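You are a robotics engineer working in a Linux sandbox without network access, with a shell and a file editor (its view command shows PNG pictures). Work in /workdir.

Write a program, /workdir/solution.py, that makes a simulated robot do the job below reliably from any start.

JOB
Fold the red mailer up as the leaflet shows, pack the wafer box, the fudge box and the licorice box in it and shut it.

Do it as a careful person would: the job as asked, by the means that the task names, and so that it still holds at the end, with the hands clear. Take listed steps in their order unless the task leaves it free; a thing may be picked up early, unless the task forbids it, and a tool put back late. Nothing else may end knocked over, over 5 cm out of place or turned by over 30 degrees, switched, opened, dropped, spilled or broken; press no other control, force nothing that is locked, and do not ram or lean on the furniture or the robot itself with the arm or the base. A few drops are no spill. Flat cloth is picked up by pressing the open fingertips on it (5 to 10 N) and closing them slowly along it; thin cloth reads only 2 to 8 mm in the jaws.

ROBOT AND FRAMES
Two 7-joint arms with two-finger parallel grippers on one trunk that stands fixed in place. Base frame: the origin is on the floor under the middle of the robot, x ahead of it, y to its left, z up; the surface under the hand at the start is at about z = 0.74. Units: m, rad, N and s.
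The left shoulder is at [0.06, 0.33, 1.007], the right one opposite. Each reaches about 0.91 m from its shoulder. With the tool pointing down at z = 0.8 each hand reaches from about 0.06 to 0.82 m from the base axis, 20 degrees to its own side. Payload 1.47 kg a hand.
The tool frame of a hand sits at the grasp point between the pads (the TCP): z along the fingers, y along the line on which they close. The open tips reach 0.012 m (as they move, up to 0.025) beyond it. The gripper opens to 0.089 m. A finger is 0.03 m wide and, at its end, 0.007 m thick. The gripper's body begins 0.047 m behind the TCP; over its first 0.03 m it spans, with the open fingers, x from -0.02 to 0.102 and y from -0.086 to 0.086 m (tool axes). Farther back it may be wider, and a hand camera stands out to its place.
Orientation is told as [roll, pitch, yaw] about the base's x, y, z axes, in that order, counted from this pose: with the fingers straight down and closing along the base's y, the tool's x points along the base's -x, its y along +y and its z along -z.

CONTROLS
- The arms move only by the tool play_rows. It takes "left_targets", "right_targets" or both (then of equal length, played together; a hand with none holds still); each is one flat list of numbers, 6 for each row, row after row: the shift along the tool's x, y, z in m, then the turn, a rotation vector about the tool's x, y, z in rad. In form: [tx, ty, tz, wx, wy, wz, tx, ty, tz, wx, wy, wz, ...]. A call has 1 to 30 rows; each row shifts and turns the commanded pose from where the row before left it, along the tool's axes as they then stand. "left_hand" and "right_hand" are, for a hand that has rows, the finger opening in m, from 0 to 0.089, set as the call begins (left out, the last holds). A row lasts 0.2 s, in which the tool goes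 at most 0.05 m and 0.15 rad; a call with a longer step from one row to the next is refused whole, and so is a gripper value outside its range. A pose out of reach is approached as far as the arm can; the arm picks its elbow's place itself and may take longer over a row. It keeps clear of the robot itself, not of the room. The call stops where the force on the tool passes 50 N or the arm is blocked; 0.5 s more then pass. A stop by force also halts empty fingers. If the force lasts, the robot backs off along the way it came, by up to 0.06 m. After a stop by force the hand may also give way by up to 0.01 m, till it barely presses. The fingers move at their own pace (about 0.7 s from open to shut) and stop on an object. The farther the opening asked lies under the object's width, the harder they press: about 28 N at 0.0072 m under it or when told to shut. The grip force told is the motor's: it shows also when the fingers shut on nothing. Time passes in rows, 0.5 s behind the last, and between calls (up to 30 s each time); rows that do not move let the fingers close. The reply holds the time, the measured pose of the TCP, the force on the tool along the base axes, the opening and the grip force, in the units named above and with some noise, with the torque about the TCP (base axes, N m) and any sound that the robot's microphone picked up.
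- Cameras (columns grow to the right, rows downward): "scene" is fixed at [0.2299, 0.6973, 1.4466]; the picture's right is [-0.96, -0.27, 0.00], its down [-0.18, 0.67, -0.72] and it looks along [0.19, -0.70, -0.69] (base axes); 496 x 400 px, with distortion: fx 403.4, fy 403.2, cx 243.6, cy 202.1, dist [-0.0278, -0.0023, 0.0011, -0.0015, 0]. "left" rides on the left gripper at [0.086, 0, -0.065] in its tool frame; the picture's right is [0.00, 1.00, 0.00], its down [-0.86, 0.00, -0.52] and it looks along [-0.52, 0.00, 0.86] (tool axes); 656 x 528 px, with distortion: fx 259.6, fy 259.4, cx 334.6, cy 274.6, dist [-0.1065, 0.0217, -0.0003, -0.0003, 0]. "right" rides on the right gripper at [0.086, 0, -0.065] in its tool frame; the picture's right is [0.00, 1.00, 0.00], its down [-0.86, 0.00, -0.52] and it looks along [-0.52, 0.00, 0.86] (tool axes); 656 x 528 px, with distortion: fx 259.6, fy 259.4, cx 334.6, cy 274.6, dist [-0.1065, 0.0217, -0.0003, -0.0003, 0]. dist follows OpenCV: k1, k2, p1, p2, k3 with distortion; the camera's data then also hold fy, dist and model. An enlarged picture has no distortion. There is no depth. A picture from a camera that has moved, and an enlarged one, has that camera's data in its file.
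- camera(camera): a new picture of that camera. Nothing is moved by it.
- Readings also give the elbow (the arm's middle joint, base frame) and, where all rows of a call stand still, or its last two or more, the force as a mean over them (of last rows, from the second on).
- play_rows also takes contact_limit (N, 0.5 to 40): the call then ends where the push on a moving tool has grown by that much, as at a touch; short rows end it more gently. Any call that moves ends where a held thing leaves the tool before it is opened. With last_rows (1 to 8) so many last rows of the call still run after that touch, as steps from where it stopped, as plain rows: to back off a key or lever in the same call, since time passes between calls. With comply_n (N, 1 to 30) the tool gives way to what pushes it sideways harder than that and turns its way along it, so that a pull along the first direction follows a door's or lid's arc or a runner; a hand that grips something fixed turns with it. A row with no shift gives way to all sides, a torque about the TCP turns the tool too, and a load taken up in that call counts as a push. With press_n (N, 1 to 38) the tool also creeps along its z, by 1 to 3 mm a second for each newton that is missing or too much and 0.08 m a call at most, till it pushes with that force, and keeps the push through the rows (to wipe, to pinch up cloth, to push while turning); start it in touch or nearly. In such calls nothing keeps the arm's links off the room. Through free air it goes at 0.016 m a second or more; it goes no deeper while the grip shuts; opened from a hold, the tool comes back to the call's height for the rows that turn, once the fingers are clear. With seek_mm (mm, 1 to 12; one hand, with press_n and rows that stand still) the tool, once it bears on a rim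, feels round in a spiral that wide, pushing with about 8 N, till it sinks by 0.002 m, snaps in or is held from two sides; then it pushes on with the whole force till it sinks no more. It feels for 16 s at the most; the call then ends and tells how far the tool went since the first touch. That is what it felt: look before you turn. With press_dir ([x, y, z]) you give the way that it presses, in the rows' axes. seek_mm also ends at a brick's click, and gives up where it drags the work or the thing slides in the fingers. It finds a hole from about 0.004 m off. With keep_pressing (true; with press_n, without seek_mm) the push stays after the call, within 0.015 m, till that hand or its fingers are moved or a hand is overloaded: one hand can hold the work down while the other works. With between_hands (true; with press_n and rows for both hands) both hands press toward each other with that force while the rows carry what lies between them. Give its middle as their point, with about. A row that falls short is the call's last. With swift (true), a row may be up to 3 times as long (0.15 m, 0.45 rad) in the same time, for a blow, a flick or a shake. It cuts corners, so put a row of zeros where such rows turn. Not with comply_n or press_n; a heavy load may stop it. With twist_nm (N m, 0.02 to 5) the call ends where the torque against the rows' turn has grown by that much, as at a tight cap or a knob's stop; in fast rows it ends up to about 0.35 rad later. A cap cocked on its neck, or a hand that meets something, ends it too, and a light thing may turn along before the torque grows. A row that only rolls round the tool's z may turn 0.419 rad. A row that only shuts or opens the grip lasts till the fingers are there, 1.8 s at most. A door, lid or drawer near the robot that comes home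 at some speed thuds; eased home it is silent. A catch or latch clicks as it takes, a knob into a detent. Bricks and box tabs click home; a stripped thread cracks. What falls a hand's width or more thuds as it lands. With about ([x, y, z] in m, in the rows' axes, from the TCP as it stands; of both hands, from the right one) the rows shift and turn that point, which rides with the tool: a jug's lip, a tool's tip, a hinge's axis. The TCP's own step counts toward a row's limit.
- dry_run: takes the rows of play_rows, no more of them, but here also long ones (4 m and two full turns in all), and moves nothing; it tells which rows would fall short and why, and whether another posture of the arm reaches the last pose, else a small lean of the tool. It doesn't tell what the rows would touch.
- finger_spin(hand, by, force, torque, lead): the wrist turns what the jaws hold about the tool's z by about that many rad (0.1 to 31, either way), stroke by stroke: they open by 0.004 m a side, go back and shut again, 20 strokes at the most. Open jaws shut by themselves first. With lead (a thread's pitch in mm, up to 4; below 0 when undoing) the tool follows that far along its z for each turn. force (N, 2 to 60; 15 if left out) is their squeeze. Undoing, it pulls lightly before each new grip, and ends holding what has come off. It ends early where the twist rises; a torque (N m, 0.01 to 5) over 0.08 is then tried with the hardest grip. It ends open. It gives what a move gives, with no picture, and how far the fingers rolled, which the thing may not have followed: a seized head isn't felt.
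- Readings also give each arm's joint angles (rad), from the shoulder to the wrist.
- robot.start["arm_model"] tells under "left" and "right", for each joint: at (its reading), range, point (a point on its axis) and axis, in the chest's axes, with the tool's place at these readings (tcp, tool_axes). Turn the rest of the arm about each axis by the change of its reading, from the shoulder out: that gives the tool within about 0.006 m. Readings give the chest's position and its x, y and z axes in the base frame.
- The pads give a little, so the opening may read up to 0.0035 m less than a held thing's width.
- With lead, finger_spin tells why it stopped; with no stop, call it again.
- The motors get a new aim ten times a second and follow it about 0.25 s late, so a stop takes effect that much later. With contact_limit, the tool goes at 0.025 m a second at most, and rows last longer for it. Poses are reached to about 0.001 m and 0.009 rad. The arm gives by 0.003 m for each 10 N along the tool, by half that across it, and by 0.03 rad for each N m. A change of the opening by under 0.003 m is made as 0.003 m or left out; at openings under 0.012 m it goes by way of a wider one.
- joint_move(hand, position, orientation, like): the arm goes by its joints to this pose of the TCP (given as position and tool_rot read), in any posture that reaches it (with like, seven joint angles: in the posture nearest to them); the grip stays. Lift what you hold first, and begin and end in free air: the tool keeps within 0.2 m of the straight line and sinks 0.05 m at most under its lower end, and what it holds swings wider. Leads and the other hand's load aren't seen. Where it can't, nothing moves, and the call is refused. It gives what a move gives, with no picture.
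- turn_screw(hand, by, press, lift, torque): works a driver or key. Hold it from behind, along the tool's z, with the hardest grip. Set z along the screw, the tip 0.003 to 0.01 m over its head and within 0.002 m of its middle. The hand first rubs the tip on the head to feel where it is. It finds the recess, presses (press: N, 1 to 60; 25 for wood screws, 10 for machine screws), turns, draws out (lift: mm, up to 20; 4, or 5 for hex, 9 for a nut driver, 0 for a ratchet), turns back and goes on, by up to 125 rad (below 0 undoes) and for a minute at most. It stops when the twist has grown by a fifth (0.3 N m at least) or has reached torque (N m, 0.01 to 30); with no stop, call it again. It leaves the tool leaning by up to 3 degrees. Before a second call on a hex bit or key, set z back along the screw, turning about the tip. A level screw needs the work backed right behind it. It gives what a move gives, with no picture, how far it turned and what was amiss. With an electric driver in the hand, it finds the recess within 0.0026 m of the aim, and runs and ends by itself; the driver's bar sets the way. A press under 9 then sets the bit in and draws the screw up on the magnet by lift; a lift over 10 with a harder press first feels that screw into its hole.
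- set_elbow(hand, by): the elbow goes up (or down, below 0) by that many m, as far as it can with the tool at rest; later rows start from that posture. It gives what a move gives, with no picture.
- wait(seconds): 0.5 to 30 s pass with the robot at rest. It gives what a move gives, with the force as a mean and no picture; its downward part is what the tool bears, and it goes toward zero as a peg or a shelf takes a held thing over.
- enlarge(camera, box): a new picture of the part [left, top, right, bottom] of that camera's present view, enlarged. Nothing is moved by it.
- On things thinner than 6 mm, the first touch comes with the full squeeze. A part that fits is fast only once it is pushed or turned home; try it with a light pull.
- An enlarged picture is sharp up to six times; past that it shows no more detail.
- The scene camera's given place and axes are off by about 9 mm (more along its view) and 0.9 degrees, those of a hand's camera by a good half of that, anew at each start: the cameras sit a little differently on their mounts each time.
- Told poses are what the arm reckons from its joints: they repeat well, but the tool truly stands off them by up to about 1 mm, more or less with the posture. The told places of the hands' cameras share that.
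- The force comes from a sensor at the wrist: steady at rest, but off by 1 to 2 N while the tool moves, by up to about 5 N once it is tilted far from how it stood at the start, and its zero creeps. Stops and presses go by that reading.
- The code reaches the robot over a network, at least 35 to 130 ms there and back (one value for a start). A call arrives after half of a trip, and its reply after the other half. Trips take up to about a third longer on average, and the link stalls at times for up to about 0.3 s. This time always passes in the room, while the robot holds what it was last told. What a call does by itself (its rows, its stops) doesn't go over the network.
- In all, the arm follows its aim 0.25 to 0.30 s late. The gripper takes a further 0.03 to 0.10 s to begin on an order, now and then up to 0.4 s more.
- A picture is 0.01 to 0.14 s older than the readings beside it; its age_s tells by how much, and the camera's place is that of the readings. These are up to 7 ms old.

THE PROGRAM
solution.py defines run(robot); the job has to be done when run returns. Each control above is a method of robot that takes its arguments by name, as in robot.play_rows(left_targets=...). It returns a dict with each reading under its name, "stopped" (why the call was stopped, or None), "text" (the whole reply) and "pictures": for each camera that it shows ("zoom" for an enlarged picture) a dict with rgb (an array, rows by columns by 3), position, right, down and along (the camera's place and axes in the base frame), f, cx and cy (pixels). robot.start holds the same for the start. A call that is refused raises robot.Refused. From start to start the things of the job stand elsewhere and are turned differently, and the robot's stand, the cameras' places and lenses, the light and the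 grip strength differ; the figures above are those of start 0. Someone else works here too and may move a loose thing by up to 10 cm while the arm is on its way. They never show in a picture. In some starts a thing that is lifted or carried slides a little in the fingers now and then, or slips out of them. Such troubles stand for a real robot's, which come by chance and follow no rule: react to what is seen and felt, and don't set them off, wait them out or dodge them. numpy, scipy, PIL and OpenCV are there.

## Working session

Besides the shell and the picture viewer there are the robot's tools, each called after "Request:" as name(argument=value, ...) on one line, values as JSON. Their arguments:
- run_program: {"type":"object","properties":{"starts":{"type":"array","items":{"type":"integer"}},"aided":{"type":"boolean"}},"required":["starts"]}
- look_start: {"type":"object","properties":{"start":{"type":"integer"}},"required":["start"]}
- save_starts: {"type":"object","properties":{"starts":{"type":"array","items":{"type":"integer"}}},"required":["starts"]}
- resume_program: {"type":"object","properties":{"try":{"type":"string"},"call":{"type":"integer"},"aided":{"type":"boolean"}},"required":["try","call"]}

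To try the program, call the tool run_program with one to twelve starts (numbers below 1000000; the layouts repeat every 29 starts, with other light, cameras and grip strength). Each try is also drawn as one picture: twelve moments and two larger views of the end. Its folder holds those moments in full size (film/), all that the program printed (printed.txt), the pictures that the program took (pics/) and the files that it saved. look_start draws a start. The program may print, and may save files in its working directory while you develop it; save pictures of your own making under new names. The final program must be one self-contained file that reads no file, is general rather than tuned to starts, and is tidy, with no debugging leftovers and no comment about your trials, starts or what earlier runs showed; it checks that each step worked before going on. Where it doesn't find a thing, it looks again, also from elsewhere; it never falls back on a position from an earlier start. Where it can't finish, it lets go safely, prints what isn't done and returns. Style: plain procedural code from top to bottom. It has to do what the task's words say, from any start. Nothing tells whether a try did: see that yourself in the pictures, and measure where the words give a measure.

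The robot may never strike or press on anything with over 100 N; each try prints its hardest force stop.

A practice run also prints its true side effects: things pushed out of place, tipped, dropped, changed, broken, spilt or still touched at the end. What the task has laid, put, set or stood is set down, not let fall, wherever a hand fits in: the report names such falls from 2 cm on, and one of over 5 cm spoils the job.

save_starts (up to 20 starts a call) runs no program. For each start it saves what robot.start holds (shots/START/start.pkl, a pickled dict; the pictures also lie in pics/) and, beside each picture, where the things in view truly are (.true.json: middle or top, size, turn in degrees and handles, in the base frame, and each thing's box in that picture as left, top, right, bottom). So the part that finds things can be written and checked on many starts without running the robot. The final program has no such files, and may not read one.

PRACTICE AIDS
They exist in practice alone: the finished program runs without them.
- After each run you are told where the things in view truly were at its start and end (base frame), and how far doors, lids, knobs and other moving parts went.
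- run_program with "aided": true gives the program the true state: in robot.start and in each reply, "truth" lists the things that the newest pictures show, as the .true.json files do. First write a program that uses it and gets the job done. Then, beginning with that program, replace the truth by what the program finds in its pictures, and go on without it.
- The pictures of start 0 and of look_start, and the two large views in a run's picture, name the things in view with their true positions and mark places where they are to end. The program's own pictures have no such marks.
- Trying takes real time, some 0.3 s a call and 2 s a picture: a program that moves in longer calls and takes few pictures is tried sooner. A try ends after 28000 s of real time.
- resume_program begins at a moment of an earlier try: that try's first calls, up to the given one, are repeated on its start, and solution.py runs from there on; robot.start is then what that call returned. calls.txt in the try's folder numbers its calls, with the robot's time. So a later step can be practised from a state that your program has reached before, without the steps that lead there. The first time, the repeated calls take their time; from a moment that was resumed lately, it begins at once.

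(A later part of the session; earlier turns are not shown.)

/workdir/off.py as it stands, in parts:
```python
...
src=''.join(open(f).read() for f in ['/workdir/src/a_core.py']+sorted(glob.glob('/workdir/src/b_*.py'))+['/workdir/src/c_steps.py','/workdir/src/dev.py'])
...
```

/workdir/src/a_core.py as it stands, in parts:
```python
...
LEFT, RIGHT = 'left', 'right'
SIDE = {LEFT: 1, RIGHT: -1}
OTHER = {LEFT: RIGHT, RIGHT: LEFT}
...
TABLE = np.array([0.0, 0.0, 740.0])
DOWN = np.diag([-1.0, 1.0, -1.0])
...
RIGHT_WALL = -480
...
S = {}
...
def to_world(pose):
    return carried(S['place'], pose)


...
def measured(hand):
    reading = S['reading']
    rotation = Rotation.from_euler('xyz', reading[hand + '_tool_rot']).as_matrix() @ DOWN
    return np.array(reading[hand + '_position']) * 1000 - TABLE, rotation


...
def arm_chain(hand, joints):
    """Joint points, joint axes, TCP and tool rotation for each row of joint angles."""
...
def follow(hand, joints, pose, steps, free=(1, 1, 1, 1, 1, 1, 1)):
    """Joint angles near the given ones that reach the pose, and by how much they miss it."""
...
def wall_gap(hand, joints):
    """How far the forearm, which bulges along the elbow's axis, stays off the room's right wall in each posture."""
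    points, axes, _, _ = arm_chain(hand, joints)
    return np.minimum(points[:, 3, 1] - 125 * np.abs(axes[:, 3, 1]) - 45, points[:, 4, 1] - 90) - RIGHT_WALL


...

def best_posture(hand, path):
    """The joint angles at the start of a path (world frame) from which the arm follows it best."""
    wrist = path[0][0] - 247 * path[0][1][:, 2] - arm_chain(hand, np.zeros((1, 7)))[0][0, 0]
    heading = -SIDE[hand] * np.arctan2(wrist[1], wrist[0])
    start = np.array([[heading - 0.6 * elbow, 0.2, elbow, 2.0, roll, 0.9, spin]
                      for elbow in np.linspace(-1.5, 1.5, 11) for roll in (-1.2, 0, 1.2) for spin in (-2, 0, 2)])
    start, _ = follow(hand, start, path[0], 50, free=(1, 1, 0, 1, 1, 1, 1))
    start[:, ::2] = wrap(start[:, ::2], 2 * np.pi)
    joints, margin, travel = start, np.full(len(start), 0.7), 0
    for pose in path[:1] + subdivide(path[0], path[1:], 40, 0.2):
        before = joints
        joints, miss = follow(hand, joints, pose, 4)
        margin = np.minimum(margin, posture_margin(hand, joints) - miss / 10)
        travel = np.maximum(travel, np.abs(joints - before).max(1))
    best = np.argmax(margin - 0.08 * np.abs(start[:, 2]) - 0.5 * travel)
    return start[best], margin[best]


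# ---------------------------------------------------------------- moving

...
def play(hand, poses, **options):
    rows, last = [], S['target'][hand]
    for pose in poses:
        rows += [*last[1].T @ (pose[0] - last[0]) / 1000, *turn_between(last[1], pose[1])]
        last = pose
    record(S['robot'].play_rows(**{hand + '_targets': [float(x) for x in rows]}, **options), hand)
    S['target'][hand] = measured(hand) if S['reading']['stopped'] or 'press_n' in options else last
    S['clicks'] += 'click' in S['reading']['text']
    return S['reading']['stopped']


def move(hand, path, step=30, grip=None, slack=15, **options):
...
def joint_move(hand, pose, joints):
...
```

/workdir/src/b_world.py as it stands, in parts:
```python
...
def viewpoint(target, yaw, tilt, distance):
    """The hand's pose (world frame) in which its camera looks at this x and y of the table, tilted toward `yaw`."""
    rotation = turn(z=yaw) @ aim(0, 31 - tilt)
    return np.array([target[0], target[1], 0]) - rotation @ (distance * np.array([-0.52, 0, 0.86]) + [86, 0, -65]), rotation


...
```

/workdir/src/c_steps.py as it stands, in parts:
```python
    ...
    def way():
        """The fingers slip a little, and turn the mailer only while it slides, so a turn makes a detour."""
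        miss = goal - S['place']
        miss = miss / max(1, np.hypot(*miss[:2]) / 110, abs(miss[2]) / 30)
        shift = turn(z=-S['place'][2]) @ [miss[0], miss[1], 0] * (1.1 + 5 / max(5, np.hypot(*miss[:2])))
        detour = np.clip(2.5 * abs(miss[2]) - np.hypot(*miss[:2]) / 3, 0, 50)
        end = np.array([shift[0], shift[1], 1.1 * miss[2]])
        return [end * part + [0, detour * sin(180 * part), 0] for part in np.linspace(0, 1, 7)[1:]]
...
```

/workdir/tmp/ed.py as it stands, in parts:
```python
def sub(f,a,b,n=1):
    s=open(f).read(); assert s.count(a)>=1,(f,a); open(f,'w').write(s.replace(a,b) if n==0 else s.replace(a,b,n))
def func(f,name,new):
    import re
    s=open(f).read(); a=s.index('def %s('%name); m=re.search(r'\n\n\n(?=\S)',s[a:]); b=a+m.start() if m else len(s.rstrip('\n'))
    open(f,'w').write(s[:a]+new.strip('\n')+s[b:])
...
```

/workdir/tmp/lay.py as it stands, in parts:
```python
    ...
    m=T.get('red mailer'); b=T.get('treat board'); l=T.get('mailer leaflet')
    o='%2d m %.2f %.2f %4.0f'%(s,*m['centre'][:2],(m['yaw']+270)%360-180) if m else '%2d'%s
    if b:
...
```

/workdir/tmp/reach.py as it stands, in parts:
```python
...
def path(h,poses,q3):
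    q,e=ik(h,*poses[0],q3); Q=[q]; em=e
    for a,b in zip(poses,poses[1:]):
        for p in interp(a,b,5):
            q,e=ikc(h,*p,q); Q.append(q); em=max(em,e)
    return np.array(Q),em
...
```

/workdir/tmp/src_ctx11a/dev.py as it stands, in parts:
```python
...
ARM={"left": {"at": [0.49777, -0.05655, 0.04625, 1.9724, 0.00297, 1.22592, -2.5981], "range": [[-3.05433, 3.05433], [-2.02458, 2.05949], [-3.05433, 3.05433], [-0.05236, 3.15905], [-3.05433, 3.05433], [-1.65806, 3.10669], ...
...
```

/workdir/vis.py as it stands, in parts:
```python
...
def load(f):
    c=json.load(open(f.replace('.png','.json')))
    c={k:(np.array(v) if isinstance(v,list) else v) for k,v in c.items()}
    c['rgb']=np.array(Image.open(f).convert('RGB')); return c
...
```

```bash
cd /workdir && cat off.py | head -40; ls runs | tail -50 | tr '\n' ' '; cat tmp/ed.py; cat src/dev.py; cat e1.py
```

```text
# offline access to the program's vision
import sys,glob,json,pickle,numpy as np,cv2,time
from PIL import Image
np.set_printoptions(precision=1,suppress=True,linewidth=200)
src=''.join(open(f).read() for f in ['/workdir/src/a_core.py']+sorted(glob.glob('/workdir/src/b_*.py'))+['/workdir/src/c_steps.py','/workdir/src/dev.py'])
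exec(src,globals())
def loadpic(f):
    c=json.load(open(f.replace('.png','.json'))); c['rgb']=np.array(Image.open(f).convert('RGB'))
    if c.get('dist') is None: c.pop('dist',None)
    n=f.split('_')[-1][:-4]; s=prepare('scene' if n=='zoom' else n,c); s['file']=f; return s
def reset(): S['mount']={c:np.zeros(6) for c in('left','right','scene')}; S['fold']={n:0. for n in PANELS}
def overlay(shot,place,fold,matches=True):
    im=np.clip(shot['rgb'],0,255).astype(np.uint8).copy(); m=silhouette(shot,place,fold)
    cv2.drawContours(im,cv2.findContours(m,cv2.RETR_LIST,cv2.CHAIN_APPROX_NONE)[0],-1,(0,255,255),1)
    if matches:
        for p in outline_matches(shot,place,fold,3)[2]: cv2.circle(im,tuple(int(round(x)) for x in p),1,(0,0,255),-1)
    return im
def topview(shot,place,ur,vr,res,z=3):
    u=np.arange(*ur,res); v=np.arange(vr[1],vr[0],-res); P=np.stack([*np.meshgrid(u,v),np.full((len(v),len(u)),z)],-1)@turn(z=place[2]).T+[place[0],place[1],0]
    return cv2.remap(shot['rgb'],project(shot,P).astype(np.float32),None,cv2.INTER_CUBIC)
def sheet(ims,cols,out,sc=1):
    h=max(i.shape[0] for i in ims); w=max(i.shape[1] for i in ims); M=np.zeros((h*((len(ims)+cols-1)//cols),w*cols,3),np.uint8)
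    for k,i in enumerate(ims): M[k//cols*h:k//cols*h+i.shape[0],k%cols*w:k%cols*w+i.shape[1]]=np.clip(i,0,255)
    Image.fromarray(cv2.resize(M,None,fx=sc,fy=sc,interpolation=cv2.INTER_AREA)).save(out)
reset()
085_start17 086_start17 087_start35 087_start46 088_start29 088_start31 088_start46 088_start47 089_start29 089_start31 089_start32 089_start34 089_start36 089_start37 090_start31 090_start32 090_start33 090_start38 090_start39 090_start41 091_start30 091_start32 091_start33 091_start40 091_start42 091_start43 092_start30 092_start33 092_start40 093_start33 093_start40 094_start40 094_start44 094_start45 094_start48 094_start49 094_start50 095_start51 095_start52 095_start53 095_start54 095_start55 095_start56 095_start57 096_start116 096_start162 096_start205 096_start330 097_start116 097_start162 def sub(f,a,b,n=1):
    s=open(f).read(); assert s.count(a)>=1,(f,a); open(f,'w').write(s.replace(a,b) if n==0 else s.replace(a,b,n))
def func(f,name,new):
    import re
    s=open(f).read(); a=s.index('def %s('%name); m=re.search(r'\n\n\n(?=\S)',s[a:]); b=a+m.start() if m else len(s.rstrip('\n'))
    open(f,'w').write(s[:a]+new.strip('\n')+s[b:])
A,M,V,W,C=['/workdir/src/'+x for x in('a_core.py','b_model.py','b_vision.py','b_world.py','c_steps.py')]


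# ================= DEV OVERLAY =================
import pickle, json, types, traceback
np.set_printoptions(precision=1, suppress=True, linewidth=200)
ARM={"left": {"at": [0.49777, -0.05655, 0.04625, 1.9724, 0.00297, 1.22592, -2.5981], "range": [[-3.05433, 3.05433], [-2.02458, 2.05949], [-3.05433, 3.05433], [-0.05236, 3.15905], [-3.05433, 3.05433], [-1.65806, 3.10669], [-3.05433, 3.05433]], "point": [[0.06, 0.33, 0.0], [0.06, 0.33, 0.0], [0.0454, 0.3379, 0.2925], [0.0903, 0.3108, 0.2955], [0.3886, 0.1305, 0.2526], [0.3886, 0.1305, 0.2526], [0.4536, 0.0912, 0.1556]], "axis": [[0.0, 0.0, -1.0], [0.4775, 0.8786, 0.0], [0.0497, -0.027, -0.9984], [0.5175, 0.8557, 0.0026], [-0.8057, 0.4863, 0.3382], [0.5167, 0.8562, -0.0001], [0.0002, 0.0, 1.0]], "tcp": [0.4536, 0.0912, 0.0058], "tool_axes": [[-1.0, -0.0005, 0.0002], [-0.0005, 1.0, 0.0], [-0.0002, 0.0, -1.0]]}, "right": {"at": [-1.12277, -0.62116, 0.96325, 2.1478, 0.50475, 1.40639, 2.78991], "range": [[-3.05433, 3.05433], [-2.02458, 2.05949], [-3.05433, 3.05433], [-0.05236, 3.15905], [-3.05433, 3.05433], [-1.65806, 3.10669], [-3.05433, 3.05433]], "point": [[0.06, -0.33, 0.0], [0.06, -0.33, 0.0], [-0.0139, -0.1763, 0.2383], [0.0355, -0.1796, 0.2557], [0.3762, -0.2642, 0.266], [0.3762, -0.2642, 0.266], [0.4474, -0.2904, 0.1689]], "axis": [[0.0, 0.0, 1.0], [0.9013, 0.4332, 0.0], [-0.2521, 0.5245, 0.8132], [0.2253, 0.8491, -0.4778], [0.9262, -0.3388, -0.1652], [0.3434, 0.9392, -0.001], [-0.0018, -0.0004, -1.0]], "tcp": [0.4471, -0.2904, 0.0191], "tool_axes": [[-1.0, -0.0012, 0.0018], [-0.0012, 1.0, -0.0004], [-0.0018, -0.0004, -1.0]]}}
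EDGE=[.19,.395,.335,.25,.24,.395,.395,.285,.39,.195,.38,.39,.285,.23,.39,.385,.30,.21,.295,.205,.245,.23,.285,.21,.295,.26,.375,.39,.40]
LAY=[[318, 139], [559, 110], [526, 63], [413, 24], [410, 77], [539, 146], [560, 141], [467, 112], [559, 191], [354, 171], [554, 108], [503, 151], [510, 27], [440, 136], [582, 86], [502, 178], [475, 156], [306, 197], [448, 173], [353, 152], [392, 153], [356, 216], [447, 102], [366, 168], [433, 155], [461, 172], [557, 37], [524, 153], [605, 130]]
D={'log':[],'T':{},'pics':0,'seen':set()}
TN={'front wall':'front','back wall':'back','lid':'lid','tuck flap':'tuck'}
for _h in SIDE: TN.update({_h+' front ear':_h+' front ear',_h+' back ear':_h+' back ear',_h+' lid wing':_h+' wing',_h+' outer wall':_h+' outer',_h+' wall top':_h+' top',_h+' inner wall':_h+' inner'})
short=lambda k:''.join(w[0] for w in k.split()) if ' ' in k else k
def wrap_robot(robot):
    def make(n):
        def f(**k):
            try: r=getattr(robot,n)(**k)
            except robot.Refused as e:
                if str(e)[:60] not in D['seen']: print('  [%d] refused'%len(D['log']),str(e)[:200])
                D['seen'].add(str(e)[:60]); raise
            T={t['name'].replace('red mailer ',''):t for t in r.get('truth',[])}; D['T'].update(T); D['now']=T
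            D['log'].append((n,k,{a:b for a,b in r.items() if a not in('pictures',)},{c:{a:b for a,b in p.items() if a!='rgb'} for c,p in r.get('pictures',{}).items()},D.get('tag')))
            for nm,t in T.items():
                if nm.endswith(' box') or nm in('red mailer','treat board'):
                    c=np.array([*np.array(t['centre'])*1000,t['yaw']]); o=D.setdefault('pos',{}).get(nm)
                    if o is not None and np.abs(c-o)[:3].max()>15 and not(nm=='red mailer' and ('press_n' in k or max(c[2],o[2])>746)) and not (nm.endswith(' box') and (S['taken from'] is not None or len(D['log'])>450)): print('  [%d] JUMP %s %s->%s'%(len(D['log']),nm,o,c))
                    D['pos'][nm]=c
            for l in r['text'].split('\n'):
                if n in('camera','enlarge') or l.startswith(('stops so far','t: ','left_','right_','chest ','left joints allow','right joints allow','hardest press')) or 'left the tool' in l or 'as much as was asked' in l: continue
                print('  [%d] %s'%(len(D['log']),l[:170]))
            return r
        return f
    st=dict(robot.start)
    if 'left_position' not in st: st=robot.wait(seconds=0.5)
    st.setdefault('arm_model',ARM)
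    D['T'].update({t['name'].replace('red mailer ',''):t for t in st.get('truth',[])})
    return types.SimpleNamespace(start=st,Refused=robot.Refused,**{n:make(n) for n in('play_rows','joint_move','wait','camera','enlarge')})
def true_place(T=None):
    T=T or D['T']; m=T['red mailer']; c=np.array(m['centre'])*1000; a=wrap(m['yaw']+90); num=den=0
    for k,(u,v) in {'front wall':(-51.5,0),'back wall':(51.5,0),'left outer wall':(0,93.4),'right outer wall':(0,-93.4)}.items():
        if k in T:
            d=turn(z=-a)@(np.array(T[k]['pivot'])*1000-c)
            if np.hypot(d[0]-u,d[1]-v)<3: num+=u*d[1]-v*d[0]; den+=u*u+v*v
    return np.array([c[0],c[1],a+np.degrees(num/(den+12000))])
def true_fold(T=None): return {TN[k]:t['now'] for k,t in (T or D['T']).items() if k in TN and 'now' in t}
def true_boxes(): return {n:np.array([*(np.array(D['T'][n+' box']['centre'])*1000-TABLE),D['T'][n+' box']['yaw']]) for n in BOXES if n+' box' in D['T']}
def true_look(hand,*a,**k):
    import sys
    D['tag']=sys._getframe(1).f_code.co_name+':'+sys._getframe(2).f_code.co_name
    for c in D.get('cams',lambda h:[h])(hand): S['robot'].camera(camera=c)
    if 'red mailer' not in D['now']: S['robot'].camera(camera='scene')
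    D['tag']=None
    S['held at']={h:measured(h)[0] for h in SIDE}
    old=S['place']; S['place']=true_place(); S['fold'].update(true_fold()); S['boxes']=true_boxes()
    if np.hypot(*(S['place']-old)[:2])>6 or abs(S['place'][2]-old[2])>2.5: print('  moved',S['place']-old,'->',S['place'])
def note(tag,hand=None):
    if tag.split()[0] in D.get('mute',()): return
    if tag.startswith('box '):
        t=D['T'].get(tag.split()[1]+' box'); print(' ',len(D['log']),tag[4:],'true',to_mailer((np.array(t['centre'])*1000-TABLE,DOWN))[0],t['yaw']%180); return
    F=true_fold(); last=D.setdefault('lastfold',{}); ch=' '.join('%s=%.0f'%(short(k),v) for k,v in F.items() if abs(v-last.get(k,0))>2.5); last.update({k:v for k,v in F.items() if abs(v-last.get(k,0))>2.5})
    d=true_place()-S['place']
    print('%d %s:'%(len(D['log']),tag),*(('F',force(hand).round(0),'w%.0f'%opening(hand)) if hand else ()),ch,d if np.abs(d).max()>2.5 else '')
def dev_run(robot,job):
    try:
        begin(wrap_robot(robot))
        if 0:
            S['place']=true_place(); k=int(np.argmin(np.linalg.norm(np.array(LAY)-S['place'][:2],axis=1))); S['table']=(EDGE[k]*1000,EDGE[k]*1000+450); S['boxes']=true_boxes(); S['fold'].update(true_fold())
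        job()
    except Exception as e:
        print('FAILED',repr(e),[f.name+':%d'%f.lineno for f in traceback.extract_tb(e.__traceback__)][1:])
    pickle.dump(D['log'],open('log.pkl','wb'))

def _watch(f,getc):
    def g(*a):
        import sys
        creases=getc(a); D['tag']=sys._getframe(1).f_code.co_name+':'+sys._getframe(2).f_code.co_name; tag=D['tag']
        try: return f(*a)
        finally:
            D['tag']=None
            if 'red mailer' in D['T']:
                e=S['place']-true_place(); F=true_fold(); c=' '.join('%s=%.0f/%.0f'%(short(k),S['fold'][k],F.get(k,-99)) for k in creases)
                bad=(np.abs(e).max()>3.5 or abs(e[2])>1.5) and S['fold']['floor']<5 or S['debug'][2]<45 or S['debug'][3]>0.2
                if bad: print('  [%d] look %s err %s %s'%(len(D['log']),tag,e,S['debug']))
                if c: print(' ',len(D['log']),c,end='')
    return g
look=_watch(look,lambda a:a[1:]); look_round=_watch(look_round,lambda a:list(a[0]))
D['mute']=('pressed','peel','front','back','ear','side','stage','down','picked','wing','tuck','entered','seen','slid','onflap','rolled','box')
DROPS={}   # layout: {box: [v at which the fingers open...]}
def job():
    global put_in
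    D['tag']='survey'; survey(); D['tag']=None; B=true_boxes()
    k=int(np.argmin(np.linalg.norm(np.array(LAY)-S['place'][:2],axis=1)))
    print('layout',k,'err',S['place']-true_place(),'table',[int(x) for x in S['table']],'boxes',[int(np.abs(S['boxes'][n][:3]-B[n][:3]).max()) if n in S['boxes'] and n in B else None for n in BOXES])
    plain=put_in
    def put_in(name,u,v,floor,yaw):
        todo=DROPS.get(k,{}).get(name)
        if not todo: return plain(name,u,v,floor,yaw)
        v=todo.pop(0); w=BOXES[name]['size'][1]; rotation=turn(0,-18 if yaw else 0)@turn(z=yaw)@aim(0,-18)
        way=[tip_at(u-10,a,b,rotation,w) for a,b in((-230,125),(-180,90),(v,90))]
        swing_to(RIGHT,way); move(RIGHT,way); print('DROP',name,v); move(RIGHT,[way[-1]]*3,grip=w+4)
    for words,action,*step in STEPS:
        carry_out(action,*step)
    note('end')
def run(robot):
    def j():
        S['place']=np.zeros(3); job()
    dev_run(robot,j)
```

```bash
cd /workdir && cat > tmp/sw1.py <<'E'
import sys,pickle,glob,numpy as np
sys.path.insert(0,'/workdir')
import off
from off import *
np.set_printoptions(precision=2,suppress=True,linewidth=220)
S['arm_model']=ARM; S['chest']=np.array([0,0,1007.])-TABLE; S['place']=np.zeros(3)
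T=[]
for d in sorted(glob.glob('/workdir/runs/09[01457]_start*')):
    try: L=pickle.load(open(d+'/log.pkl','rb'))
    except Exception: continue
    last=None; i=0
    while i<len(L):
        n,k,r,p,tag=L[i]
        if n=='joint_move' and last is not None:
            h=k['hand']; j=i
            while j+1<len(L) and L[j+1][0]=='joint_move' and L[j+1][1]['hand']==h: j+=1
            kk=L[j][1]
            pose=(np.array(kk['position'])*1000-TABLE,Rotation.from_euler('xyz',kk['orientation']).as_matrix()@DOWN)
            T.append((d[-12:],i+1,h,{a:b for a,b in last.items() if a not in('truth','text')},pose,np.array(kk['like'])))
            i=j; r=L[j][2]
        if 'left_joint angles' in r: last=r
        i+=1
pickle.dump(T,open('/workdir/tmp/swings.pkl','wb')); print(len(T),sum(t[2]==RIGHT for t in T))
E
python tmp/sw1.py
cat > tmp/sw2.py <<'E'
import sys,pickle,glob,numpy as np
sys.path.insert(0,'/workdir')
import off
from off import *
np.set_printoptions(precision=2,suppress=True,linewidth=220)
S['arm_model']=ARM; S['chest']=np.array([0,0,1007.])-TABLE; S['place']=np.zeros(3); S['target']={}
T=pickle.load(open('/workdir/tmp/swings.pkl','rb'))
G=off.__dict__
R=[]
for name,c,h,reading,pose,like in T:
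    S['reading']=dict(reading); way=[np.array(reading[h+'_joint angles'])]; S['target'][h]=measured(h)
    def jm(hand,p,j):
        q,miss=follow(hand,np.array([j]),p,15); way.append(q[0]); return True
    G['joint_move']=jm; G['best_posture']=lambda hand,path:(like,0.5)
    G['swing_to'](h,[pose])
    Q=np.concatenate([np.linspace(a,b,12) for a,b in zip(way,way[1:])]); P,A,tcp,Rr=arm_chain(h,Q)
    oth=arm_chain(OTHER[h],np.array([reading[OTHER[h]+'_joint angles']]))
    O=np.concatenate([np.linspace(oth[0][0,3],oth[0][0,4],8),np.linspace(oth[0][0,4],oth[0][0,6],3),np.linspace(oth[0][0,6],oth[2][0],3)])
    M=np.concatenate([np.linspace(P[:,3],P[:,4],6,axis=1),np.linspace(P[:,6],tcp,3,axis=1)],1)
    ap=np.linalg.norm(M[:,:,None]-O,axis=3).min()
    R.append((name,c,h,len(way)-1,P[:,4,1].min(),(P[:,3,1]-125*abs(A[:,3,1])-45).min(),tcp[:,1].min(),tcp[:,2].min()-min(tcp[0,2],tcp[-1,2]),ap,way[0],like))
print('calls',sum(r[3] for r in R),'of',len(R))
for key,k,lim in(('wrist',4,-385),('bulge',5,-512),('tcp y',6,-370),('sink',7,-40),('apart',8,150)):
    B=sorted([r for r in R if r[k]<lim],key=lambda r:r[k]); print(key,len(B))
    for r in B[:7]: print('   ',*r[:4],np.array(r[4:9]).round(0),r[9],r[10])
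E
python tmp/sw2.py
```

```text
2093 1164
calls 2701 of 2093
wrist 13
    /095_start55 540 right 5 [-459. -516. -379.   -3.  501.] [-1.37 -0.63  1.08  2.27  0.97  0.84 -0.79] [ 0.61  0.74 -0.9   1.42  0.36  1.49 -0.76]
    097_start116 615 right 1 [-446. -510. -345.    0.  514.] [ 1.18  0.54 -1.51  1.68  0.33  1.94  2.73] [-1.75 -0.55  1.5   2.2   0.64  1.43  0.01]
    097_start116 567 right 5 [-444. -510. -310.    0.  531.] [ 1.05  0.8  -1.48  1.4   0.59  2.13  2.75] [-1.59 -0.46  1.5   2.1   0.58  1.44  0.2 ]
    /090_start32 2 right 1 [-416. -456. -445.    0.  151.] [-1.07 -0.2   0.75  2.09  0.14  1.21  2.75] [-0.75 -0.46  0.9   2.11  0.63  1.36  1.52]
    /091_start32 2 right 1 [-416. -456. -445.    0.  151.] [-1.07 -0.2   0.75  2.09  0.14  1.21  2.75] [-0.75 -0.46  0.9   2.11  0.63  1.36  1.52]
    /094_start50 524 right 5 [-415. -510. -242.   -6.  475.] [-1.61 -0.8   1.1   2.08  1.12  1.87 -2.24] [ 1.53  0.37 -1.5   2.06  0.6   1.36  0.55]
    /095_start51 511 right 5 [-405. -509. -369.   -5.  545.] [-0.84 -0.42  0.63  2.18 -2.66 -0.82  2.71] [ 1.25  0.52 -1.5   1.99  0.61  1.49  0.14]
bulge 23
    /091_start30 2 right 5 [-318. -618. -279.    0.  239.] [ 0.97 -0.69 -0.55  2.2  -0.34  1.56 -2.6 ] [-0.75 -0.46  0.9   2.11  0.63  1.35  1.52]
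    /091_start32 500 right 5 [-361. -595. -389.    0.  498.] [ 0.45 -0.84 -0.52  2.92 -0.81  0.97 -1.66] [ 0.64  0.02  0.    2.35 -0.37  0.55 -2.19]
    /095_start55 2 right 5 [-315. -567. -292.    0.  247.] [ 0.97 -0.35 -0.76  2.1  -0.25  1.31 -2.83] [-0.75 -0.46  0.9   2.11  0.63  1.36  1.52]
    /095_start51 2 right 5 [-314. -565. -291.    0.  185.] [ 0.83 -0.38 -0.62  2.15 -0.23  1.31 -2.84] [-0.75 -0.46  0.9   2.11  0.63  1.36  1.52]
    /094_start49 2 right 5 [-257. -565. -232.    0.  254.] [ 0.53 -0.68 -0.12  2.6  -0.07  1.22 -2.68] [-0.75 -0.46  0.9   2.11  0.63  1.35  1.52]
    /094_start50 224 right 5 [-236. -525. -140.    0.  309.] [ 1.16 -0.24 -0.69  2.27  0.97  0.77 -1.84] [-0.75 -0.46  0.9   2.11  0.63  1.35  1.52]
    /094_start49 607 right 5 [-276. -524. -140.    0.  390.] [ 1.31 -0.14 -1.07  2.2   1.2   1.02 -1.96] [-0.75 -0.46  0.9   2.11  0.63  1.35  1.52]
tcp y 15
    /090_start32 2 right 1 [-416. -456. -445.    0.  151.] [-1.07 -0.2   0.75  2.09  0.14  1.21  2.75] [-0.75 -0.46  0.9   2.11  0.63  1.36  1.52]
    /091_start32 2 right 1 [-416. -456. -445.    0.  151.] [-1.07 -0.2   0.75  2.09  0.14  1.21  2.75] [-0.75 -0.46  0.9   2.11  0.63  1.36  1.52]
    /090_start41 536 right 1 [-331. -401. -416.    0.  473.] [-0.71 -0.44  0.87  2.11  0.61  1.34  1.54] [-1.82 -0.86  1.5   2.22  1.11  0.94  2.62]
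    /090_start41 544 right 1 [-332. -473. -410.    0.  482.] [-1.84 -0.8   1.57  2.24  1.13  0.87  2.48] [ 0.59 -0.    0.    2.46  0.4   0.27  1.72]
    /091_start32 492 right 1 [-303. -400. -389.    0.  539.] [-0.71 -0.44  0.87  2.11  0.61  1.34  1.54] [-0.6  -0.96  0.6   2.94  0.36  0.85 -2.59]
    /091_start32 500 right 5 [-361. -595. -389.    0.  498.] [ 0.45 -0.84 -0.52  2.92 -0.81  0.97 -1.66] [ 0.64  0.02  0.    2.35 -0.37  0.55 -2.19]
    /094_start49 556 right 1 [-362. -211. -385.    0.  451.] [-1.92 -1.01  1.21  1.89  0.49  2.04  2.2 ] [-1.7  -1.    1.2   2.42  0.79  1.66 -0.43]
sink 3
    /094_start45 497 right 1 [-234. -417. -187.  -44.  468.] [ 1.16  0.45 -1.1   2.    0.86  1.    1.4 ] [ 0.66  0.14  0.    2.2  -0.35  0.58 -2.2 ]
    /091_start40 541 right 1 [-294. -439. -260.  -42.  495.] [ 1.06  0.42 -1.12  2.03  0.84  0.98  1.41] [ 0.65  0.02  0.    2.34 -0.37  0.56 -2.18]
    /091_start42 525 right 1 [-280. -492. -226.  -42.  532.] [ 1.84  0.34 -1.53  2.17  0.09  1.13 -1.06] [-1.51 -0.45  1.5   2.17  0.68  1.35  0.46]
apart 21
    /094_start40 612 left 1 [385. 166. 278.   0. 123.] [-0.41 -0.21 -0.01  2.02  0.24  1.44  1.11] [ 1.57 -0.89 -1.2   2.07 -0.61  1.34  2.31]
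    /095_start57 738 left 1 [200. 142. 176.   0. 144.] [-0.12 -0.16  0.51  2.41  0.11  0.88  2.01] [-0.42 -0.21  0.    2.05  0.24  1.41  1.1 ]
    /090_start39 673 left 1 [209. 141. 187.   0. 144.] [-0.22 -0.13  0.57  2.37  0.09  0.88  1.89] [-0.42 -0.21  0.    2.05  0.24  1.41  1.1 ]
    /095_start56 701 left 1 [203. 139. 181.   0. 145.] [-0.27 -0.14  0.63  2.38  0.11  0.88  1.94] [-0.42 -0.21  0.    2.05  0.24  1.41  1.1 ]
    /090_start38 675 left 1 [207. 136. 186.   0. 145.] [-0.47 -0.1   0.81  2.33  0.1   0.88  1.81] [-0.42 -0.21  0.    2.05  0.24  1.41  1.1 ]
    /095_start54 722 left 1 [200. 119. 184.   0. 145.] [-0.48 -0.23  0.84  2.42  0.23  0.9   1.83] [-0.42 -0.21  0.    2.05  0.24  1.41  1.1 ]
    /090_start31 692 left 1 [177.  -2. 197.   0. 145.] [-1.29 -0.7   1.44  2.24  0.79  1.15  1.33] [-0.42 -0.21  0.    2.05  0.24  1.41  1.1 ]
```

```bash
cd /workdir && cat > tmp/sw3.py <<'E'
import sys,pickle,glob,numpy as np
sys.path.insert(0,'/workdir')
import off
from off import *
np.set_printoptions(precision=2,suppress=True,linewidth=220)
S['arm_model']=ARM; S['chest']=np.array([0,0,1007.])-TABLE; S['place']=np.zeros(3); S['target']={}
T=pickle.load(open('/workdir/tmp/swings.pkl','rb'))
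S['reading']=[t for t in T if t[0].endswith('116') and t[1]==609][0][3]
import inspect
code=src[src.index('def best_posture'):src.index('# ---------------------------------------------------------------- moving')].replace("    return start[best], margin[best]","    return start,margin,margin - 0.08 * np.abs(start[:, 2]) - 0.5 * travel").replace('best_posture','bp')
exec(code,off.__dict__)
for spot in ((402,-331),(445,-258),(489,-185),(510,-70),(620,-300),(330,-300),(500,170)):
    print(spot)
    for yaw in (180,-90,0):
        q,m,s=off.bp(RIGHT,[viewpoint(spot,yaw,0,390)])
        for sel in (q[:,2]<-0.1,q[:,2]>-0.1):
            k=np.argmax(np.where(sel,s,-9)); print('   ',yaw,q[k],'%.2f %.2f'%(m[k],s[k]),end='')
        print()
# flips in the logged swings
n=0
for name,c,h,reading,pose,like in T:
    a=np.array(reading[h+'_joint angles'])
    if h==RIGHT and abs(a[2]-like[2])>2: n+=1; print(name,c,a,like,pose[0].round(0)) if n%3==0 else 0
print(n)
E
python tmp/sw3.py
```

```text
(402, -331)
    180 [ 0.38 -1.16 -0.3   2.83 -0.46  0.95  0.36] -1.19 -1.21    180 [-0.39 -1.16  0.3   2.83  0.46  0.95 -0.37] 0.27 0.25
    -90 [-0.1  -0.34 -0.3   2.23  0.4   1.46 -2.04] -0.78 -0.80    -90 [-1.6  -0.58  0.9   2.17  0.79  1.8  -2.45] -0.57 -0.64
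    0 [ 1.16  0.57 -1.5   1.66  0.35  1.96  2.71] 0.64 0.52    0 [-1.99 -0.77  1.5   1.64  0.48  2.04  2.56] 0.56 0.44
(445, -258)
    180 [ 0.63 -0.88 -0.3   2.71 -0.58  0.85  0.67] -1.33 -1.35    180 [-0.46 -1.03  0.6   2.7   0.65  0.88 -0.27] 0.40 0.35
    -90 [ 0.12 -0.28 -0.3   2.2   0.46  1.34 -1.88] -0.37 -0.39    -90 [-1.92 -0.92  1.2   2.04  1.14  2.04 -2.47] 0.16 -0.01
    0 [ 1.05  0.83 -1.5   1.39  0.62  2.15  2.73] 0.45 0.33    0 [-2.1  -0.96  1.5   1.37  0.72  2.23  2.63] 0.37 0.25
(489, -185)
    180 [ 0.78 -0.58 -0.3   2.53 -0.61  0.76  0.85] -0.96 -0.99    180 [-0.65 -0.97  0.9   2.51  0.82  0.88 -0.21] 0.59 0.52
    -90 [ 0.37  0.41 -0.6   1.53 -2.38 -1.45  1.19] 0.14 0.09    -90 [-1.57 -0.64  1.2   2.02  1.06  1.72 -2.13] 0.70 0.60
    0 [ 2.73 -1.1  -1.5   1.02 -0.77  2.26 -2.26] 0.34 0.22    0 [ 0.23  0.56  0.    1.08  0.13  2.03 -2.88] 0.29 0.29
(510, -70)
    180 [ 1.   -0.27 -0.3   2.28 -0.61  0.78  1.06] -0.24 -0.26    180 [-0.32 -0.45  0.9   2.31  0.08  0.66  0.56] 0.70 0.63
    -90 [ 0.55 -0.05 -0.3   2.01  0.58  1.11 -1.56] -0.10 -0.13    -90 [-1.37 -0.22  1.5   1.94  0.81  1.27 -1.72] 0.59 0.40
    0 [ 0.47  0.91 -0.3   0.52  0.44  2.23 -2.75] -1.13 -1.18    0 [ 0.38  0.88  0.    0.56  0.24  2.18 -2.67] -0.97 -0.99
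(620, -300)
    180 [ 0.78  0.28 -0.9   1.61 -2.82 -0.83  2.95] 0.21 0.14    180 [-0.88 -0.33  0.9   2.27  0.42  0.57 -0.24] 0.59 0.51
    -90 [ 0.64  0.86 -1.5   1.39  1.29  1.99 -2.22] -0.37 -0.49    -90 [-2.51 -0.99  1.5   1.38  1.42  2.1  -2.24] -0.36 -0.48
    0 [ 0.16  0.84 -0.3   0.68  0.21  2.09  3.1 ] -5.85 -5.94    0 [ 0.04  0.84  0.    0.66  0.02  2.11 -3.09] -5.88 -5.89
(330, -300)
    180 [ 0.97 -1.59 -0.3   2.87 -0.73  1.5   0.85] -2.13 -2.16    180 [-0.34 -1.57  0.3   2.91  0.45  1.27 -0.27] 0.08 0.06
    -90 [-0.08 -0.64 -0.3   2.45  0.34  1.48 -1.94] -0.53 -0.55    -90 [-2.09 -1.33  0.9   2.28  0.99  2.45 -2.94] -0.12 -0.24
    0 [ 0.38 -0.11 -0.3   1.96  0.02  1.83 -3.05] -0.27 -0.30    0 [-1.69 -0.96  1.2   1.9   0.53  2.1   2.43] 0.44 0.35
(500, 170)
    180 [ 1.28  0.35 -0.3   1.56 -0.42  0.99  1.2 ] 0.70 0.68    180 [ 1.03  0.34  0.    1.55 -0.54  1.03  1.27] 0.70 0.70
    -90 [ 0.95  0.3  -0.3   1.63  0.63  0.96 -1.2 ] 0.70 0.68    -90 [ 0.69  0.29  0.    1.64  0.52  0.92 -1.14] 0.70 0.70
    0 [ 0.67  0.99  0.    0.46  0.36  2.   -2.37] -9.84 -9.88    0 [ 0.71  1.23 -1.5   0.16  1.93  2.4  -2.3 ] -12.13 -12.28
/090_start39 23 [-0.91 -0.38  1.42  2.12  0.54  0.9   2.69] [ 1.13  0.35 -0.9   1.75  0.56  1.12  1.79] [577. -92. 234.]
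/090_start41 503 [-0.71 -0.44  0.87  2.11  0.61  1.33  1.54] [ 1.5   0.59 -1.5   2.22  0.87  0.72  2.7 ] [ 577. -298.  162.]
/091_start32 519 [-0.71 -0.44  0.87  2.11  0.61  1.34  1.54] [ 1.51  0.34 -1.5   2.13  0.21  1.29 -0.54] [ 451. -313.  171.]
/091_start42 525 [ 1.84  0.34 -1.53  2.17  0.09  1.13 -1.06] [-1.51 -0.45  1.5   2.17  0.68  1.35  0.46] [ 451. -226.  171.]
/091_start43 543 [-0.71 -0.44  0.87  2.11  0.61  1.34  1.54] [ 1.12  0.4  -1.2   2.1   0.67  0.66  2.59] [ 613. -335.  169.]
/094_start40 556 [-0.74 -0.49  0.87  2.36  0.52  0.6  -0.19] [ 1.13  0.34 -1.2   2.    0.74  1.04  1.5 ] [ 579. -260.  190.]
/094_start44 480 [-0.93 -0.81  0.92  2.44  0.89  0.83 -0.49] [ 1.04  0.48 -1.2   1.92  0.75  1.32  0.75] [ 546. -268.  169.]
/094_start45 488 [-0.6  -0.42  0.89  2.32  0.28  0.58  0.14] [ 1.24  0.45 -1.2   1.99  0.85  1.05  1.43] [ 573. -188.  169.]
/094_start48 597 [-0.59 -0.44  0.9   2.32  0.29  0.59  0.15] [ 1.25  0.45 -1.2   1.99  0.85  1.06  1.41] [ 568. -181.  169.]
/094_start49 594 [-0.71 -0.44  0.86  2.08  0.6   1.37  1.55] [ 1.23  0.37 -1.2   1.92  1.52  1.41 -2.  ] [572. -42. 310.]
/094_start50 629 [-0.71 -0.43  0.87  2.08  0.6   1.36  1.55] [ 1.58  0.4  -1.5   2.04  1.6   1.38 -1.99] [544. -21. 310.]
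/095_start52 504 [-0.71 -0.45  0.86  2.08  0.61  1.37  1.54] [ 1.07  0.66 -1.5   1.65  1.14  1.73 -2.05] [ 589. -222.  292.]
/095_start53 531 [-0.71 -0.44  0.86  2.09  0.61  1.37  1.54] [ 0.99  0.52 -1.2   1.57  1.01  1.54 -1.89] [ 609. -168.  292.]
/095_start54 561 [-0.77 -0.65  0.87  2.43  0.68  0.69 -0.31] [ 1.45  0.42 -1.5   2.17  0.88  0.97  1.56] [ 549. -260.  169.]
/095_start56 542 [-0.71 -0.44  0.86  2.08  0.6   1.37  1.55] [ 1.5   0.45 -1.5   1.96  0.64  0.66 -0.28] [ 655. -251.  292.]
097_start116 528 [-1.49 -0.56  1.18  2.04  1.    1.64 -2.1 ] [ 1.03  0.31 -0.9   1.92  0.43  1.32  0.42] [ 495. -189.  169.]
097_start116 609 [-0.71 -0.44  0.86  2.09  0.61  1.36  1.55] [ 1.18  0.54 -1.5   1.68  0.33  1.94  2.73] [ 437. -334.  292.]
52
```

```bash
cd /workdir && cp -r src tmp/src_ctx12a && cat > tmp/p1.py <<'E'
from ed import *
func(A,'swing_to','''
def stages_to(hand, pose, joints, extra):
    """Poses and postures to go by, if the arm would stray on its direct way to this pose and posture.

    They keep the hand from swinging down, far ahead or toward the other arm, and elbow and wrist off the wall.
    """
    safe_side = np.array([-1, SIDE[hand], 1])
    stages = np.linspace(S['reading'][hand + '_joint angles'], joints, 7)[1:-1]
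    leaning = (stages[:, 0] * stages[:, 1] < 0) & (wall_gap(hand, stages) < -20)
    stages += np.outer(leaning * stages[:, 0], [-1, 0, 1, 0, 0, 0, 0])
    points, _, positions, rotations = arm_chain(hand, stages)
    line = np.linspace(measured(hand)[0], pose[0], 7)[1:-1] + [170, 0, extra]
    shifts = np.maximum((line - positions) * safe_side, 0) * safe_side
    inward = np.maximum(np.minimum(line[:, 1], RIGHT_WALL + 130) - positions[:, 1], RIGHT_WALL + 150 - points[:, 4, 1])
    shifts[:, 1] += np.maximum(inward, 0)
    strays = extra or leaning.any() or np.abs(shifts).max() > 45
    return list(zip(zip(positions + shifts, rotations), stages)) if strays else []


def swing_to(hand, path):
    """Go by the joints to the first pose of the path, in the posture that suits all of it."""
    path = [to_world(pose) for pose in path]
    joints, _ = best_posture(hand, path)
    for extra in (0, 20, 80):
        for pose, stage in stages_to(hand, path[0], joints, extra):
            joint_move(hand, pose, stage)
        if joint_move(hand, path[0], joints):
            return
    raise RuntimeError(f'the {hand} arm found no way to its next place')
''')
sub(A,'''    S['target'][hand] = measured(hand)
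    return np.linalg.norm(S['target'][hand][0] - pose[0]) < 15
''','''    S['target'][hand] = measured(hand)
    if reading['stopped']:
        raise RuntimeError(f'the {hand} arm was stopped on its way')
    return np.linalg.norm(S['target'][hand][0] - pose[0]) < 15
''')
E
cd tmp && python p1.py && cd .. && python tmp/sw2.py; grep -l "stopped (" runs/09[4-7]*/printed.txt; grep -h "stopped" runs/09[0-5]*/printed.txt | cut -c1-150 | sed 's/\[[0-9]*\]//' | sed 's/row [0-9]*/row/' | sort | uniq -c | sort -rn | head
```

```text
calls 2918 of 2093
wrist 3
    /090_start32 2 right 6 [-416. -456. -445.    0.  151.] [-1.07 -0.2   0.75  2.09  0.14  1.21  2.75] [-0.75 -0.46  0.9   2.11  0.63  1.36  1.52]
    /091_start32 2 right 6 [-416. -456. -445.    0.  151.] [-1.07 -0.2   0.75  2.09  0.14  1.21  2.75] [-0.75 -0.46  0.9   2.11  0.63  1.36  1.52]
    /091_start32 526 right 6 [-407. -509. -344.  -11.  446.] [ 1.5   0.3  -1.48  2.13  0.17  1.28 -0.51] [-1.29 -0.92  1.5   2.57  0.96  0.75 -2.68]
bulge 26
    /091_start30 2 right 6 [-318. -618. -280.    0.  239.] [ 0.97 -0.69 -0.55  2.2  -0.34  1.56 -2.6 ] [-0.75 -0.46  0.9   2.11  0.63  1.35  1.52]
    /091_start32 500 right 6 [-361. -595. -388.    0.  498.] [ 0.45 -0.84 -0.52  2.92 -0.81  0.97 -1.66] [ 0.64  0.02  0.    2.35 -0.37  0.55 -2.19]
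    /095_start55 2 right 6 [-315. -567. -292.    0.  247.] [ 0.97 -0.35 -0.76  2.1  -0.25  1.31 -2.83] [-0.75 -0.46  0.9   2.11  0.63  1.36  1.52]
    /095_start51 2 right 6 [-314. -565. -291.    0.  185.] [ 0.83 -0.38 -0.62  2.15 -0.23  1.31 -2.84] [-0.75 -0.46  0.9   2.11  0.63  1.36  1.52]
    /094_start49 2 right 6 [-257. -565. -237.    0.  254.] [ 0.53 -0.68 -0.12  2.6  -0.07  1.22 -2.68] [-0.75 -0.46  0.9   2.11  0.63  1.35  1.52]
    /095_start57 253 right 6 [-284. -556. -244.  -14.  301.] [ 0.62  0.25 -0.51  1.77  1.14  1.38 -2.12] [ 1.    0.22 -0.9   2.04 -1.92 -1.34  1.  ]
    /095_start56 227 right 6 [-282. -543. -238.  -13.  302.] [ 0.64  0.22 -0.52  1.81  1.14  1.33 -2.1 ] [ 1.02  0.21 -0.9   2.05 -1.91 -1.29  1.03]
tcp y 15
    /090_start32 2 right 6 [-416. -456. -445.    0.  151.] [-1.07 -0.2   0.75  2.09  0.14  1.21  2.75] [-0.75 -0.46  0.9   2.11  0.63  1.36  1.52]
    /091_start32 2 right 6 [-416. -456. -445.    0.  151.] [-1.07 -0.2   0.75  2.09  0.14  1.21  2.75] [-0.75 -0.46  0.9   2.11  0.63  1.36  1.52]
    /090_start41 536 right 1 [-331. -401. -416.    0.  473.] [-0.71 -0.44  0.87  2.11  0.61  1.34  1.54] [-1.82 -0.86  1.5   2.22  1.11  0.94  2.62]
    /090_start41 544 right 1 [-332. -473. -410.    0.  482.] [-1.84 -0.8   1.57  2.24  1.13  0.87  2.48] [ 0.59 -0.    0.    2.46  0.4   0.27  1.72]
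    /091_start32 492 right 1 [-303. -400. -389.    0.  539.] [-0.71 -0.44  0.87  2.11  0.61  1.34  1.54] [-0.6  -0.96  0.6   2.94  0.36  0.85 -2.59]
    /091_start32 500 right 6 [-361. -595. -388.    0.  498.] [ 0.45 -0.84 -0.52  2.92 -0.81  0.97 -1.66] [ 0.64  0.02  0.    2.35 -0.37  0.55 -2.19]
    /094_start49 556 right 1 [-362. -211. -385.    0.  451.] [-1.92 -1.01  1.21  1.89  0.49  2.04  2.2 ] [-1.7  -1.    1.2   2.42  0.79  1.66 -0.43]
sink 3
    /094_start45 497 right 1 [-234. -417. -187.  -44.  468.] [ 1.16  0.45 -1.1   2.    0.86  1.    1.4 ] [ 0.66  0.14  0.    2.2  -0.35  0.58 -2.2 ]
    /091_start40 541 right 1 [-294. -439. -260.  -42.  495.] [ 1.06  0.42 -1.12  2.03  0.84  0.98  1.41] [ 0.65  0.02  0.    2.34 -0.37  0.56 -2.18]
    /091_start42 525 right 1 [-280. -492. -226.  -42.  532.] [ 1.84  0.34 -1.53  2.17  0.09  1.13 -1.06] [-1.51 -0.45  1.5   2.17  0.68  1.35  0.46]
apart 21
    /094_start40 612 left 1 [385. 166. 278.   0. 123.] [-0.41 -0.21 -0.01  2.02  0.24  1.44  1.11] [ 1.57 -0.89 -1.2   2.07 -0.61  1.34  2.31]
    /095_start57 738 left 1 [200. 142. 176.   0. 144.] [-0.12 -0.16  0.51  2.41  0.11  0.88  2.01] [-0.42 -0.21  0.    2.05  0.24  1.41  1.1 ]
    /090_start39 673 left 1 [209. 141. 187.   0. 144.] [-0.22 -0.13  0.57  2.37  0.09  0.88  1.89] [-0.42 -0.21  0.    2.05  0.24  1.41  1.1 ]
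    /095_start56 701 left 1 [203. 139. 181.   0. 145.] [-0.27 -0.14  0.63  2.38  0.11  0.88  1.94] [-0.42 -0.21  0.    2.05  0.24  1.41  1.1 ]
    /090_start38 675 left 1 [207. 136. 186.   0. 145.] [-0.47 -0.1   0.81  2.33  0.1   0.88  1.81] [-0.42 -0.21  0.    2.05  0.24  1.41  1.1 ]
    /095_start54 722 left 1 [200. 119. 184.   0. 145.] [-0.48 -0.23  0.84  2.42  0.23  0.9   1.83] [-0.42 -0.21  0.    2.05  0.24  1.41  1.1 ]
    /090_start31 692 left 1 [177.  -2. 197.   0. 145.] [-1.29 -0.7   1.44  2.24  0.79  1.15  1.33] [-0.42 -0.21  0.    2.05  0.24  1.41  1.1 ]
runs/097_start116/printed.txt
      3    stopped in row (right hand): the arm was blocked (forearm on something outside); the commanded pose is now the measured one
      2 Trying again: the right hand did not get where it was sent (stopped in row (right hand): the arm was blocked (forearm on something outside); the com
      2 Trying again: the fingers were stopped beside the wafer box.
```

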